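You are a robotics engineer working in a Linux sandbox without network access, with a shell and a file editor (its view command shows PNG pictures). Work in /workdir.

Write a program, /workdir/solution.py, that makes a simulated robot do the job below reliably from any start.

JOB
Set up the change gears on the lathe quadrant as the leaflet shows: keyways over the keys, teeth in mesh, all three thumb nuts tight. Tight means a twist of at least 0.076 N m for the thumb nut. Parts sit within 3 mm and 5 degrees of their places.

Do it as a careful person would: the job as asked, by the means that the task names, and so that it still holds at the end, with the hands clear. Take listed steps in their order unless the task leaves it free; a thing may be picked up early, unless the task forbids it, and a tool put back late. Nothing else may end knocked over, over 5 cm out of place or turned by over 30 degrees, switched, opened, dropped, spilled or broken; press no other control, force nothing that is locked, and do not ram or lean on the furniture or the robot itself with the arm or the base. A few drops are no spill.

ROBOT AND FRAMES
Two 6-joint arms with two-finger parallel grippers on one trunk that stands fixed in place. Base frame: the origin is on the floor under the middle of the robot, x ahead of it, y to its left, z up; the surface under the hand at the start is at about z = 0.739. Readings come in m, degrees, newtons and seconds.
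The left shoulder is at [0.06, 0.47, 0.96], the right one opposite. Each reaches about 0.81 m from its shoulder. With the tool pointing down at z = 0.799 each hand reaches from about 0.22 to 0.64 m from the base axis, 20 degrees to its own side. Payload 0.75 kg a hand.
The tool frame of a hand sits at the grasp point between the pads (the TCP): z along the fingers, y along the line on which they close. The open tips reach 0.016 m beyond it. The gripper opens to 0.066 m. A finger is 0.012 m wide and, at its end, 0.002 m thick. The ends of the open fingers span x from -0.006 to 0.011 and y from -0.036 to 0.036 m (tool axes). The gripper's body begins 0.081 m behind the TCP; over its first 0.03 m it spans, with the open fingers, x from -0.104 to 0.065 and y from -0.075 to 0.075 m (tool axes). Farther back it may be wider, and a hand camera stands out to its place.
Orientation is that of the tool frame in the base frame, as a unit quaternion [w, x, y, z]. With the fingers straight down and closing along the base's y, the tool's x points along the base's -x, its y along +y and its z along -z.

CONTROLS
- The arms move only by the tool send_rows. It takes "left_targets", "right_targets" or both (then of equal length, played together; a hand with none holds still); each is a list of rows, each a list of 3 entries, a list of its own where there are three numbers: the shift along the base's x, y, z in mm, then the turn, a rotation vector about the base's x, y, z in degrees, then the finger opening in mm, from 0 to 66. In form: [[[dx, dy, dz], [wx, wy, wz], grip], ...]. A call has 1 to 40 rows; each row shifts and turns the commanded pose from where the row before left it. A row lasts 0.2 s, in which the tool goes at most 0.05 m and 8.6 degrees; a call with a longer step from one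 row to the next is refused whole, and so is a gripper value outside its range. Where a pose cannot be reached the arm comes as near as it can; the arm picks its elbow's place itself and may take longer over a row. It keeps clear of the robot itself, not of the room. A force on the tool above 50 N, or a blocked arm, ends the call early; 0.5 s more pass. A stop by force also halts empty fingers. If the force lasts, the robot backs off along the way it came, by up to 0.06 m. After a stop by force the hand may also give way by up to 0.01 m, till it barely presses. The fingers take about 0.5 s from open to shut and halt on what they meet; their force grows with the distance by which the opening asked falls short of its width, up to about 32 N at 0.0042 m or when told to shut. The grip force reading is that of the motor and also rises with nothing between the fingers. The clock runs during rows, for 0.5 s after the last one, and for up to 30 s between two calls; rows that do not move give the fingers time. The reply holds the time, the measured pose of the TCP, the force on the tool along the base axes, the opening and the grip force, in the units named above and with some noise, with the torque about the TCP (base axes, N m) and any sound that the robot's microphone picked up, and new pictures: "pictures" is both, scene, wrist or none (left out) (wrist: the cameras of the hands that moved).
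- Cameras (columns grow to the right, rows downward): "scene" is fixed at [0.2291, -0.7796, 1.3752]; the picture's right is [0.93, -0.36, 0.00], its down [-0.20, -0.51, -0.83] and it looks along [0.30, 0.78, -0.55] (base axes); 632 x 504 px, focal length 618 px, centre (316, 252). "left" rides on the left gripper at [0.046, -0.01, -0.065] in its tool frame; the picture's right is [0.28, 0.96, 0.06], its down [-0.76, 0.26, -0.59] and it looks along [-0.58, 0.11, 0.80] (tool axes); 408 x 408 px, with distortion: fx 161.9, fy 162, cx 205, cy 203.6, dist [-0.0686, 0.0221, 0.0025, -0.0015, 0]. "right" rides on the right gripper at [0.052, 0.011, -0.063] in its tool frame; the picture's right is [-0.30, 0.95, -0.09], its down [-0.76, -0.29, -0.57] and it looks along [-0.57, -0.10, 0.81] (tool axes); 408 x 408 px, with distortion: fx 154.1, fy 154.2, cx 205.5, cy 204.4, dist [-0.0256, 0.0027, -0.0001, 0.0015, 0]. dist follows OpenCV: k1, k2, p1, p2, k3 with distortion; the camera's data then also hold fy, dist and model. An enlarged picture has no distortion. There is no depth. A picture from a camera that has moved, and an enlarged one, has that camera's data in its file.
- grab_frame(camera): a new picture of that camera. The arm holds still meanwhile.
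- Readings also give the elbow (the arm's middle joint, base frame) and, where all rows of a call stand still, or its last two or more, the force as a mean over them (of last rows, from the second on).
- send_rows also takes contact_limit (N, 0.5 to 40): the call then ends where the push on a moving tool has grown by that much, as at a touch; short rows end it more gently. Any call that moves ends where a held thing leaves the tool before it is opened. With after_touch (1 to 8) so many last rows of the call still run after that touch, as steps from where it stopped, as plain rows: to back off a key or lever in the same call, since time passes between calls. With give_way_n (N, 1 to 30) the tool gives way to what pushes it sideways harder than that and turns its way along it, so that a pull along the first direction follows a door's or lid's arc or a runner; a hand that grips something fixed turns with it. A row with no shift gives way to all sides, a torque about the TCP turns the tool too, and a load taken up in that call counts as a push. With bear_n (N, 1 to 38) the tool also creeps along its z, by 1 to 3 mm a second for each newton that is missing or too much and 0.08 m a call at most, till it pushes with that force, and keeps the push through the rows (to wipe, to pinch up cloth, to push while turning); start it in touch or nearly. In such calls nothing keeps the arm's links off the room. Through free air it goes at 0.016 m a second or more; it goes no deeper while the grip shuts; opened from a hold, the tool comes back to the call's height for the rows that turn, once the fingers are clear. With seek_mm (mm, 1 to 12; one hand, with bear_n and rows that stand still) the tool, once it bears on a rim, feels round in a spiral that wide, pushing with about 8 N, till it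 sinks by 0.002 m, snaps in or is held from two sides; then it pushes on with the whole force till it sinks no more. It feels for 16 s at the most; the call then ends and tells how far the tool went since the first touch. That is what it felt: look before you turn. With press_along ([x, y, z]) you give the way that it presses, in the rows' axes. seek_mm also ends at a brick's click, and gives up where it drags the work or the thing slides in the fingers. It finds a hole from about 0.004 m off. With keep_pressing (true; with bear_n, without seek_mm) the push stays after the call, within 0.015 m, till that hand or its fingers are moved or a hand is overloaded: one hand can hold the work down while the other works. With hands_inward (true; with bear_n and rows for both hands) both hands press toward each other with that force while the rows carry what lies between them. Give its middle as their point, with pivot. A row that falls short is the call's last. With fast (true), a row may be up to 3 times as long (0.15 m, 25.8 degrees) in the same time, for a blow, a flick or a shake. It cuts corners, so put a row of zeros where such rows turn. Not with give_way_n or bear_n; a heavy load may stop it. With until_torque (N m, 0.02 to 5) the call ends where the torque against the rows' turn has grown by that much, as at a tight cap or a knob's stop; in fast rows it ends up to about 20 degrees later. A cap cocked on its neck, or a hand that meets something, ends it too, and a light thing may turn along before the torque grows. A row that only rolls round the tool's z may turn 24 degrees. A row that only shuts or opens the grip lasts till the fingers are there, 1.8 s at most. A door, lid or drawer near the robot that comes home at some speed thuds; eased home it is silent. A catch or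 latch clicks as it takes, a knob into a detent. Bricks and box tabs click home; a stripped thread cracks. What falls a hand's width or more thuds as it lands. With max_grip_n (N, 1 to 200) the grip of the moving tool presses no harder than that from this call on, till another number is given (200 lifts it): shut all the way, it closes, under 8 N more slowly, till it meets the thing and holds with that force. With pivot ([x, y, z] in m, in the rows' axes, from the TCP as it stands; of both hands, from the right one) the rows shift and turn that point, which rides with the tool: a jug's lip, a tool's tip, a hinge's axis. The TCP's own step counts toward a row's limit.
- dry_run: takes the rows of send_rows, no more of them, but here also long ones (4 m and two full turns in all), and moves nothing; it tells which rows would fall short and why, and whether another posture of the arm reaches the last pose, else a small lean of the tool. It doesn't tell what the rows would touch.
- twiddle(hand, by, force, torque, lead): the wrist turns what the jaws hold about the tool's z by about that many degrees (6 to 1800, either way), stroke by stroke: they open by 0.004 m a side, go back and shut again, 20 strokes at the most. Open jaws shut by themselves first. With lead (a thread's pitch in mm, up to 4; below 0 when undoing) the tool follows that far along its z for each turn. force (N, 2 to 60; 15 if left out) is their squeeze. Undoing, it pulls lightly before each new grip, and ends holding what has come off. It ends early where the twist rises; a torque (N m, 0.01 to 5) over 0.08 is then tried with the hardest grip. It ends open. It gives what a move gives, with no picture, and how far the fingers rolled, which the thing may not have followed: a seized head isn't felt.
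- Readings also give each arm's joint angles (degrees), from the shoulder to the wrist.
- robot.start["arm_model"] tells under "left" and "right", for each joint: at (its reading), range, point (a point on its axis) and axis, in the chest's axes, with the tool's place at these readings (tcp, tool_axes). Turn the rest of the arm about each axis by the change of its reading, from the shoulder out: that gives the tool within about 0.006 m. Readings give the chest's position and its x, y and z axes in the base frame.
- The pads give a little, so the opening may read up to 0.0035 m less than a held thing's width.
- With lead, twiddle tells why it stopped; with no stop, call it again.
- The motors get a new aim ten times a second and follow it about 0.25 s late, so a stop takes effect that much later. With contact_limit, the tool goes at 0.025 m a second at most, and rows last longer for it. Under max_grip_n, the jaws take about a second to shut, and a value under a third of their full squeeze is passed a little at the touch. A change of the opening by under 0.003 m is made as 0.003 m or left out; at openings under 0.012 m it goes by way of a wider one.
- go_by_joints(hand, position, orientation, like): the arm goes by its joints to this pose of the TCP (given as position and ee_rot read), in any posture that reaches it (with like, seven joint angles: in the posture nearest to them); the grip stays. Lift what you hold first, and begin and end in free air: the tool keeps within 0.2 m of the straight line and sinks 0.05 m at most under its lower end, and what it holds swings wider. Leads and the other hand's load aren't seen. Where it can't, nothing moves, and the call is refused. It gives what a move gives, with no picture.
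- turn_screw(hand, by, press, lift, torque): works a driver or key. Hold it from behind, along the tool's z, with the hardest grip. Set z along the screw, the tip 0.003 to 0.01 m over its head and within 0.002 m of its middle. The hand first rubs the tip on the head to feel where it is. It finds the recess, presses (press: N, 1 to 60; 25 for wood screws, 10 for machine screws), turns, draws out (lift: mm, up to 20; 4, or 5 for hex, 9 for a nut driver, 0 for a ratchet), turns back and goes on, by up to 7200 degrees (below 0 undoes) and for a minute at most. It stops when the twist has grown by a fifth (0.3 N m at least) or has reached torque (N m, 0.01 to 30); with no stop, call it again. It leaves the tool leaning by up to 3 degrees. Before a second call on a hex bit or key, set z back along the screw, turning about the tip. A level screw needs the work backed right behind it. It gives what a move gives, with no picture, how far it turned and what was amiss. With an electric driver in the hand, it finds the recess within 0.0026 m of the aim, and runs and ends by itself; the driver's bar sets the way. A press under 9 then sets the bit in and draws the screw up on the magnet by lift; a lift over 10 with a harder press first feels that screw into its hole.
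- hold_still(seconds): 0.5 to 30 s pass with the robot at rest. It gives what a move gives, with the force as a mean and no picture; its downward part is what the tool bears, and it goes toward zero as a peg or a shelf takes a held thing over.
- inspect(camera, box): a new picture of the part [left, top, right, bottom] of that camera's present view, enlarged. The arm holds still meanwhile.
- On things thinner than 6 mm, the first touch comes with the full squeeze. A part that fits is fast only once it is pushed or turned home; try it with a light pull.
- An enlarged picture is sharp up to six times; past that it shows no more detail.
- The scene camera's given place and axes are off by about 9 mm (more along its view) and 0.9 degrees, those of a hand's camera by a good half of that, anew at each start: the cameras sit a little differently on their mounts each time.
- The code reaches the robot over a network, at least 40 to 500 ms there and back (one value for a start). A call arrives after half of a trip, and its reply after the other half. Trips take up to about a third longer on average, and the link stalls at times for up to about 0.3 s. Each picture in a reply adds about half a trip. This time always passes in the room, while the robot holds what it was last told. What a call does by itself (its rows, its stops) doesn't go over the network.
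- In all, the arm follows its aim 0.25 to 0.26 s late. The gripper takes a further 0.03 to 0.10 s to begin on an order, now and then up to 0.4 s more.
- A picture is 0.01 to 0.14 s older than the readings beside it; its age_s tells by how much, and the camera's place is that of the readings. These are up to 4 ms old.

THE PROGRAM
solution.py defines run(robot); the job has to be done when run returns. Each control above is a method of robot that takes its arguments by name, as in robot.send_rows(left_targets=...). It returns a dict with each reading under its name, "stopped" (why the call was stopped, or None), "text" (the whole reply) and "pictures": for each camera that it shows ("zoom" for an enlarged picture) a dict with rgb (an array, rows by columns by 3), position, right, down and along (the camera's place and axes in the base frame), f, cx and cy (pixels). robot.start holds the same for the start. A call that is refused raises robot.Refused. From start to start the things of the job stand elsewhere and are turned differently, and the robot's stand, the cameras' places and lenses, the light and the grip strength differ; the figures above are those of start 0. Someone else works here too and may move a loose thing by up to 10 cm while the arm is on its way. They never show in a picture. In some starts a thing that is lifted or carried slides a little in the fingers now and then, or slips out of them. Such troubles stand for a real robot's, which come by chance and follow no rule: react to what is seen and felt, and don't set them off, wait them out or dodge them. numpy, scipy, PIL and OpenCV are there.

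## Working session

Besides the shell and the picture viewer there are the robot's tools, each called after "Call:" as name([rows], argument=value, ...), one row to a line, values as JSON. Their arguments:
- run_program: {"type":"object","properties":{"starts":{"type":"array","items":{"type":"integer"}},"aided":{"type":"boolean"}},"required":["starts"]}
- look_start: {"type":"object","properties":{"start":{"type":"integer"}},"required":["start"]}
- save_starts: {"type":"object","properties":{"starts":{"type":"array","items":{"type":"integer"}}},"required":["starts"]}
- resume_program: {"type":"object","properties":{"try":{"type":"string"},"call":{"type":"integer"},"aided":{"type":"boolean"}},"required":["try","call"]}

Start 0 reads:
clock: 0.0
left_position: [0.395, 0.2217, 0.9949]
left_ee_rot: [-0.009, 0.002, 1.0, 0.007]
left_force: [0.1, 0.2, 0.2]
left_moment: [0.01, 0.01, -0.01]
left_opening: 0.066
left_grasp_force: 0.1
left_joint angles: [36.6, 12.9, 0.0, 85.7, 0.0, 82.8, 36.3]
left_elbow: [0.1599, 0.3962, 1.2389]
right_position: [0.3305, -0.1221, 0.985]
right_ee_rot: [-0.007, -0.003, 1.0, -0.009]
right_force: [-0.5, 0.6, 0.3]
right_moment: [-0.03, 0.01, 0.0]
right_opening: 0.066
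right_grasp_force: 0.1
right_joint angles: [52.1, 17.8, 0.0, 80.4, 0.0, 83.2, 51.7]
right_elbow: [0.1508, -0.3531, 1.2271]
chest position: [-0.0002, -0.0, 0.96]
chest axes: [[1.0, -0.0003, 0.0], [0.0003, 1.0, 0.0], [0.0, 0.0, 1.0]]
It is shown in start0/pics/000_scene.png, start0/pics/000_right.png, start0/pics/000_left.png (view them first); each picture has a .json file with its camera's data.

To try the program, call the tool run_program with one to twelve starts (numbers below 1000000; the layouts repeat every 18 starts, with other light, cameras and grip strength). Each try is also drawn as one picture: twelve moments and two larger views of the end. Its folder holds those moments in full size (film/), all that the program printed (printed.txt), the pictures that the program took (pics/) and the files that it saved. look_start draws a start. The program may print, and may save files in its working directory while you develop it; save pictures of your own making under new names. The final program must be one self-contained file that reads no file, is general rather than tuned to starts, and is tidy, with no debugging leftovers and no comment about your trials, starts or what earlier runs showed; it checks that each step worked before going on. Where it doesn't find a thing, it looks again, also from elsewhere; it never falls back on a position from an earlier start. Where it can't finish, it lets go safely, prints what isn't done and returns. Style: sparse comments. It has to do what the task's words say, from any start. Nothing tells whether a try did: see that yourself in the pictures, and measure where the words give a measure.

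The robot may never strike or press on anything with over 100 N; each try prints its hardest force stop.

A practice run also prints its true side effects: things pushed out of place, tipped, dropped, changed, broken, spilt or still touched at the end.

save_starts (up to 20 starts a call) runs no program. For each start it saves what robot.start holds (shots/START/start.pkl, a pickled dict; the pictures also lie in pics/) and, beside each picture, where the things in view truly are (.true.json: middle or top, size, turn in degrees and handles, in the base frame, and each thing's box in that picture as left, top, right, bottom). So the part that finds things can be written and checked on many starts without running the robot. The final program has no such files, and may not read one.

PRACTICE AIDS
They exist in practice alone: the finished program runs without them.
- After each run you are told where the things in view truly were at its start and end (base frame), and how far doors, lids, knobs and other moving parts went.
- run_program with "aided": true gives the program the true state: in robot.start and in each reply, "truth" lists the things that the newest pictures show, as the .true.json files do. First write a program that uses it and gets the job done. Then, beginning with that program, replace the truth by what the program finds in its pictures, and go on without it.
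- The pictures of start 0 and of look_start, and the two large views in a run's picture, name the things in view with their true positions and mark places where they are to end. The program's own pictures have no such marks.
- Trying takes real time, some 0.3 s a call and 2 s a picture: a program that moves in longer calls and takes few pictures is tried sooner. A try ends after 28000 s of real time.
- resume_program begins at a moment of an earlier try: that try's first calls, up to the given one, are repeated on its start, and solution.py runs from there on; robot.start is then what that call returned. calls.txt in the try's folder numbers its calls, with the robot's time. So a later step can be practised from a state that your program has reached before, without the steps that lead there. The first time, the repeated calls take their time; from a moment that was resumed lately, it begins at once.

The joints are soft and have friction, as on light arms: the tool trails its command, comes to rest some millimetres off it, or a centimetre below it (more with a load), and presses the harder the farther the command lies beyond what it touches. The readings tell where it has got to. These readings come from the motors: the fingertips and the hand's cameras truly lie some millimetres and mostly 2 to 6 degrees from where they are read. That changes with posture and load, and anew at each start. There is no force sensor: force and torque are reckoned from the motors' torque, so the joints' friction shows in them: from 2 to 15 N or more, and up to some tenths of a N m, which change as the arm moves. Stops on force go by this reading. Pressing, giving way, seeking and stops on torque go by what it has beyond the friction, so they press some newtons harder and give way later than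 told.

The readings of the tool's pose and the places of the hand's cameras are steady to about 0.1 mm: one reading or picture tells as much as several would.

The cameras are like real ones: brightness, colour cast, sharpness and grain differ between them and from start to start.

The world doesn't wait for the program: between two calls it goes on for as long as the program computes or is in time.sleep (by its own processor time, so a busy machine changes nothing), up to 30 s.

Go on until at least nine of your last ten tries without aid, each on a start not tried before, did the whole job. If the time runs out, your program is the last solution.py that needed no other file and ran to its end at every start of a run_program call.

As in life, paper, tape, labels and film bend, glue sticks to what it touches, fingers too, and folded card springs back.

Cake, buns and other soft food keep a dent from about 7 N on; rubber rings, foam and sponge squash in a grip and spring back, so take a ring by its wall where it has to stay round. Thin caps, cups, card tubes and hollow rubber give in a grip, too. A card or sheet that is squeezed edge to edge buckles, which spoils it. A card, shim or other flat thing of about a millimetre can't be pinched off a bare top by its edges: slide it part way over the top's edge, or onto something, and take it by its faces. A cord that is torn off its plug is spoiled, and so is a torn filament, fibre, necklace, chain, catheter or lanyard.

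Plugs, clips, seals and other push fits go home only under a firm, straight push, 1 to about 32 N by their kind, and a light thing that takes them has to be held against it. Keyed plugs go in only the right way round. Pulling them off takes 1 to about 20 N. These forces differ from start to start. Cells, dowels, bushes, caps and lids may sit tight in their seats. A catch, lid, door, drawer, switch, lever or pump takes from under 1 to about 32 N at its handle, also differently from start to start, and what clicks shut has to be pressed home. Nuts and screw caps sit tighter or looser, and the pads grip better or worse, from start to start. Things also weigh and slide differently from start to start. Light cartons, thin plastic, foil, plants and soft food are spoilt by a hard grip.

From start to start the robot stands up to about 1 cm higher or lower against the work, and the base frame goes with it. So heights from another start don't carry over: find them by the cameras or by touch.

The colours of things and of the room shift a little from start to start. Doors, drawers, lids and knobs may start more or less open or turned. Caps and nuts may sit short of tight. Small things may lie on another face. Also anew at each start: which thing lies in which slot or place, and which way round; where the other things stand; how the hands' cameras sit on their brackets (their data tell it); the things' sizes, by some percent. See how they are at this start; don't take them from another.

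```bash
cd /workdir; ls -laR . | head -50; cat start0/pics/*.json; nproc; free -g; python3 -c "import cv2, scipy, numpy; print(cv2.__version__, scipy.__version__, numpy.__version__)"; pip list 2>/dev/null
```

```text
.:
total 16
drwxr-xr-x  4 agent agent 4096 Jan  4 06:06 .
drwxr-xr-x 22 root  root  4096 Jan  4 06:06 ..
drwxr-xr-x  2 agent agent 4096 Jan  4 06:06 pics
drwxr-xr-x  3 agent agent 4096 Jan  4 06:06 start0

./pics:
total 8
drwxr-xr-x 2 agent agent 4096 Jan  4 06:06 .
drwxr-xr-x 4 agent agent 4096 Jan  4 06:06 ..

./start0:
total 12
drwxr-xr-x 3 agent agent 4096 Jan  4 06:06 .
drwxr-xr-x 4 agent agent 4096 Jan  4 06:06 ..
drwxr-xr-x 2 agent agent 4096 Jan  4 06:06 pics

./start0/pics:
total 892
drwxr-xr-x 2 agent agent   4096 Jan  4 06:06 .
drwxr-xr-x 3 agent agent   4096 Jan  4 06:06 ..
-rw-r--r-- 1 agent agent    274 Jan  1  1970 000_left.json
-rw-r--r-- 1 agent agent 210336 Jan  1  1970 000_left.png
-rw-r--r-- 1 agent agent    279 Jan  1  1970 000_right.json
-rw-r--r-- 1 agent agent 242574 Jan  1  1970 000_right.png
-rw-r--r-- 1 agent agent    199 Jan  1  1970 000_scene.json
-rw-r--r-- 1 agent agent 434018 Jan  1  1970 000_scene.png
{"position": [0.351, 0.2111, 1.06], "right": [-0.2737, 0.9607, -0.0452], "down": [0.7751, 0.2482, 0.5811], "along": [0.5694, 0.124, -0.8126], "f": 161.9, "cx": 205.0, "cy": 203.6, "fy": 162.0, "dist": [-0.0686, 0.0221, 0.0025, -0.0015, 0], "model": "radial", "age_s": 0.031}{"position": [0.2801, -0.1097, 1.0489], "right": [0.2942, 0.9532, 0.0697], "down": [0.7725, -0.2802, 0.5698], "along": [0.5627, -0.1138, -0.8188], "f": 154.1, "cx": 205.5, "cy": 204.4, "fy": 154.2, "dist": [-0.0256, 0.0027, -0.0001, 0.0015, 0], "model": "radial", "age_s": 0.016}{"position": [0.2291, -0.7796, 1.3752], "right": [0.9311, -0.3648, 0.0], "down": [-0.2008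, -0.5124, -0.8349], "along": [0.3046, 0.7774, -0.5504], "f": 618.1, "cx": 316.0, "cy": 252.0, "age_s": 0.036}2
               total        used        free      shared  buff/cache   available
Mem:               3           0           3           0           0           3
Swap:              0           0           0
4.12.0 1.16.1 2.3.5
```

View /workdir/start0/pics/000_scene.png

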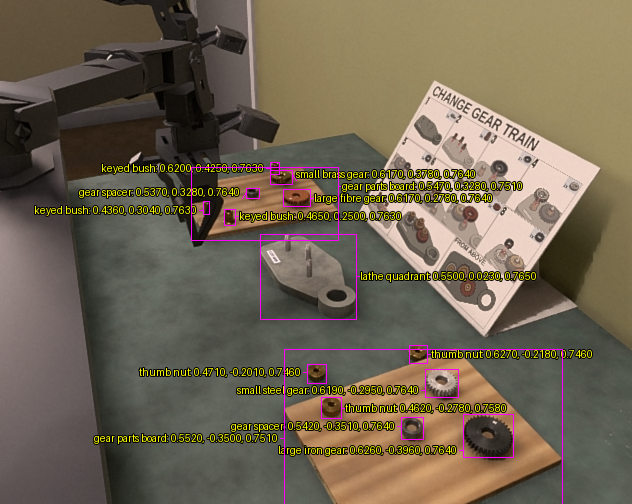

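View /workdir/start0/pics/000_right.png

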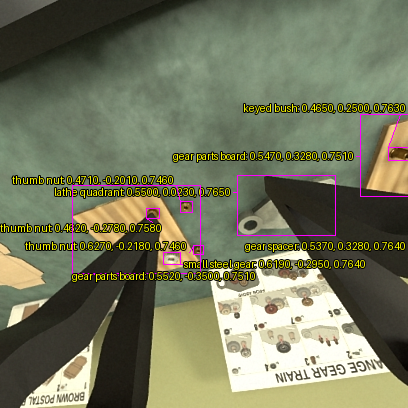

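View /workdir/start0/pics/000_left.png

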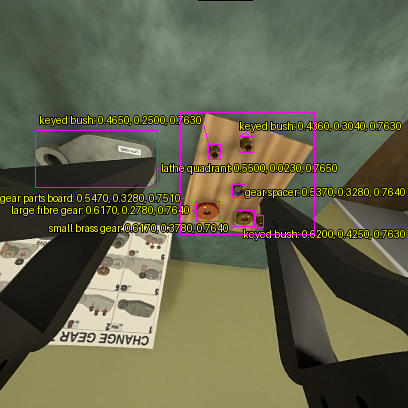

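Call:
save_starts(starts=[0,1,2,3,4,5,6,7,8,9,10,11,12,13,14,15,16,17])

```text
shots/0: start.pkl, pics/000_scene.true.json, pics/000_right.true.json, pics/000_left.true.json
shots/1: start.pkl, pics/000_scene.true.json, pics/000_right.true.json, pics/000_left.true.json
shots/2: start.pkl, pics/000_scene.true.json, pics/000_right.true.json, pics/000_left.true.json
shots/3: start.pkl, pics/000_scene.true.json, pics/000_right.true.json, pics/000_left.true.json
shots/4: start.pkl, pics/000_scene.true.json, pics/000_right.true.json, pics/000_left.true.json
shots/5: start.pkl, pics/000_scene.true.json, pics/000_right.true.json, pics/000_left.true.json
shots/6: start.pkl, pics/000_scene.true.json, pics/000_right.true.json, pics/000_left.true.json
shots/7: start.pkl, pics/000_scene.true.json, pics/000_right.true.json, pics/000_left.true.json
shots/8: start.pkl, pics/000_scene.true.json, pics/000_right.true.json, pics/000_left.true.json
shots/9: start.pkl, pics/000_scene.true.json, pics/000_right.true.json, pics/000_left.true.json
shots/10: start.pkl, pics/000_scene.true.json, pics/000_right.true.json, pics/000_left.true.json
shots/11: start.pkl, pics/000_scene.true.json, pics/000_right.true.json, pics/000_left.true.json
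shots/12: start.pkl, pics/000_scene.true.json, pics/000_right.true.json, pics/000_left.true.json
shots/13: start.pkl, pics/000_scene.true.json, pics/000_right.true.json, pics/000_left.true.json
shots/14: start.pkl, pics/000_scene.true.json, pics/000_right.true.json, pics/000_left.true.json
shots/15: start.pkl, pics/000_scene.true.json, pics/000_right.true.json, pics/000_left.true.json
shots/16: start.pkl, pics/000_scene.true.json, pics/000_right.true.json, pics/000_left.true.json
shots/17: start.pkl, pics/000_scene.true.json, pics/000_right.true.json, pics/000_left.true.json
```

```bash
cd /workdir; cat > solution.py <<'EOF'
import numpy as np, pickle
from PIL import Image
def run(robot):
    print({k:v for k,v in robot.start.items() if k not in('pictures',)})
    print([m for m in dir(robot) if not m.startswith('_')])
    for i,b in enumerate([[380,70,610,340],[400,80,510,190],[490,120,600,230],[380,150,490,260],[460,190,570,300],[410,230,520,340],[255,225,365,325],[300,340,410,440],[400,340,520,470],[190,150,320,240]]):
        r=robot.inspect(camera='scene',box=b)
        p=r['pictures']['zoom']
        print({k:v for k,v in p.items() if k!='rgb'},p['rgb'].shape)
        print(r['text'])
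EOF
```

```text
(no output)
```

Call:
run_program(starts=[0], aided=true)

```text
start 0: the program ran to its end; ended at 4 s after 10 calls; force stops 0; side effects: none; picture: runs/002_start0/film.png
truly, at the start (base frame, m): lathe quadrant middle [0.55, 0.023, 0.765], turned -81.0 degrees; keyed bush middle [0.62, 0.425, 0.763], turned -94.0 degrees; keyed bush middle [0.436, 0.304, 0.763], turned 60.0 degrees; keyed bush middle [0.465, 0.25, 0.763], turned 175.0 degrees; small steel gear middle [0.619, -0.295, 0.764], turned -100.0 degrees; large iron gear middle [0.626, -0.396, 0.764], turned 123.0 degrees; small brass gear middle [0.617, 0.378, 0.764], turned -93.0 degrees; large fibre gear middle [0.617, 0.278, 0.764], turned -58.0 degrees; gear spacer middle [0.537, 0.328, 0.764], turned 180.0 degrees; gear spacer middle [0.542, -0.351, 0.764], turned -176.0 degrees; thumb nut middle [0.462, -0.278, 0.758], turned -136.0 degrees; thumb nut middle [0.627, -0.218, 0.746], turned -31.0 degrees; thumb nut middle [0.471, -0.201, 0.746], turned -59.0 degrees; gear parts board middle [0.547, 0.328, 0.751], turned -90.0 degrees; gear parts board middle [0.552, -0.35, 0.751], turned -86.0 degrees
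truly, at the end (base frame, m): lathe quadrant middle [0.55, 0.023, 0.765], turned -81.0 degrees; keyed bush middle [0.62, 0.425, 0.763], turned -94.0 degrees; keyed bush middle [0.436, 0.304, 0.763], turned 60.0 degrees; keyed bush middle [0.465, 0.25, 0.763], turned 175.0 degrees; small steel gear middle [0.619, -0.295, 0.764], turned -100.0 degrees; large iron gear middle [0.626, -0.396, 0.764], turned 123.0 degrees; small brass gear middle [0.617, 0.378, 0.764], turned -93.0 degrees; large fibre gear middle [0.617, 0.278, 0.764], turned -58.0 degrees; gear spacer middle [0.537, 0.328, 0.764], turned 180.0 degrees; gear spacer middle [0.542, -0.351, 0.764], turned -176.0 degrees; thumb nut middle [0.462, -0.278, 0.758], turned -136.0 degrees; thumb nut middle [0.627, -0.218, 0.746], turned -31.0 degrees; thumb nut middle [0.471, -0.201, 0.746], turned -59.0 degrees; gear parts board middle [0.547, 0.328, 0.751], turned -90.0 degrees; gear parts board middle [0.552, -0.35, 0.751], turned -86.0 degrees
2832.0, 'cx': -320.9, 'cy': 788.1, 'age_s': 0.02} (504, 632, 3)
4.58 times; it has an f, cx and cy of its own
{'position': array([ 0.2291, -0.7796,  1.3752]), 'right': array([ 0.9311, -0.3648,  0.    ]), 'down': array([-0.2008, -0.5124, -0.8349]), 'along': array([ 0.3046,  0.7774, -0.5504]), 'f': 2832.0, 'cx': -733.2, 'cy': 604.8, 'age_s': 0.021} (504, 632, 3)
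4.58 times; it has an f, cx and cy of its own
{'position': array([ 0.2291, -0.7796,  1.3752]), 'right': array([ 0.9311, -0.3648,  0.    ]), 'down': array([-0.2008, -0.5124, -0.8349]), 'along': array([ 0.3046,  0.7774, -0.5504]), 'f': 2832.0, 'cx': -229.2, 'cy': 467.3, 'age_s': 0.022} (504, 632, 3)
4.58 times; it has an f, cx and cy of its own
{'position': array([ 0.2291, -0.7796,  1.3752]), 'right': array([ 0.9311, -0.3648,  0.    ]), 'down': array([-0.2008, -0.5124, -0.8349]), 'along': array([ 0.3046,  0.7774, -0.5504]), 'f': 2832.0, 'cx': -595.8, 'cy': 284.1, 'age_s': 0.046} (504, 632, 3)
4.58 times; it has an f, cx and cy of its own
{'position': array([ 0.2291, -0.7796,  1.3752]), 'right': array([ 0.9311, -0.3648,  0.    ]), 'down': array([-0.2008, -0.5124, -0.8349]), 'along': array([ 0.3046,  0.7774, -0.5504]), 'f': 2832.0, 'cx': -366.7, 'cy': 100.8, 'age_s': 0.023} (504, 632, 3)
4.58 times; it has an f, cx and cy of its own
{'position': array([ 0.2291, -0.7796,  1.3752]), 'right': array([ 0.9311, -0.3648,  0.    ]), 'down': array([-0.2008, -0.5124, -0.8349]), 'along': array([ 0.3046,  0.7774, -0.5504]), 'f': 3115.1, 'cx': 346.2, 'cy': 136.1, 'age_s': 0.024} (504, 632, 3)
5.04 times; it has an f, cx and cy of its own
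{'position': array([ 0.2291, -0.7796,  1.3752]), 'right': array([ 0.9311, -0.3648,  0.    ]), 'down': array([-0.2008, -0.5124, -0.8349]), 'along': array([ 0.3046,  0.7774, -0.5504]), 'f': 3115.1, 'cx': 119.4, 'cy': -443.5, 'age_s': 0.044} (504, 632, 3)
5.04 times; it has an f, cx and cy of its own
{'position': array([ 0.2291, -0.7796,  1.3752]), 'right': array([ 0.9311, -0.3648,  0.    ]), 'down': array([-0.2008, -0.5124, -0.8349]), 'along': array([ 0.3046,  0.7774, -0.5504]), 'f': 2396.3, 'cx': -242.3, 'cy': -341.2, 'age_s': 0.032} (504, 632, 3)
3.88 times; it has an f, cx and cy of its own
{'position': array([ 0.2291, -0.7796,  1.3752]), 'right': array([ 0.9311, -0.3648,  0.    ]), 'down': array([-0.2008, -0.5124, -0.8349]), 'along': array([ 0.3046,  0.7774, -0.5504]), 'f': 3004.8, 'cx': 612.6, 'cy': 529.1, 'age_s': 0.03} (504, 632, 3)
4.86 times; it has an f, cx and cy of its own
```

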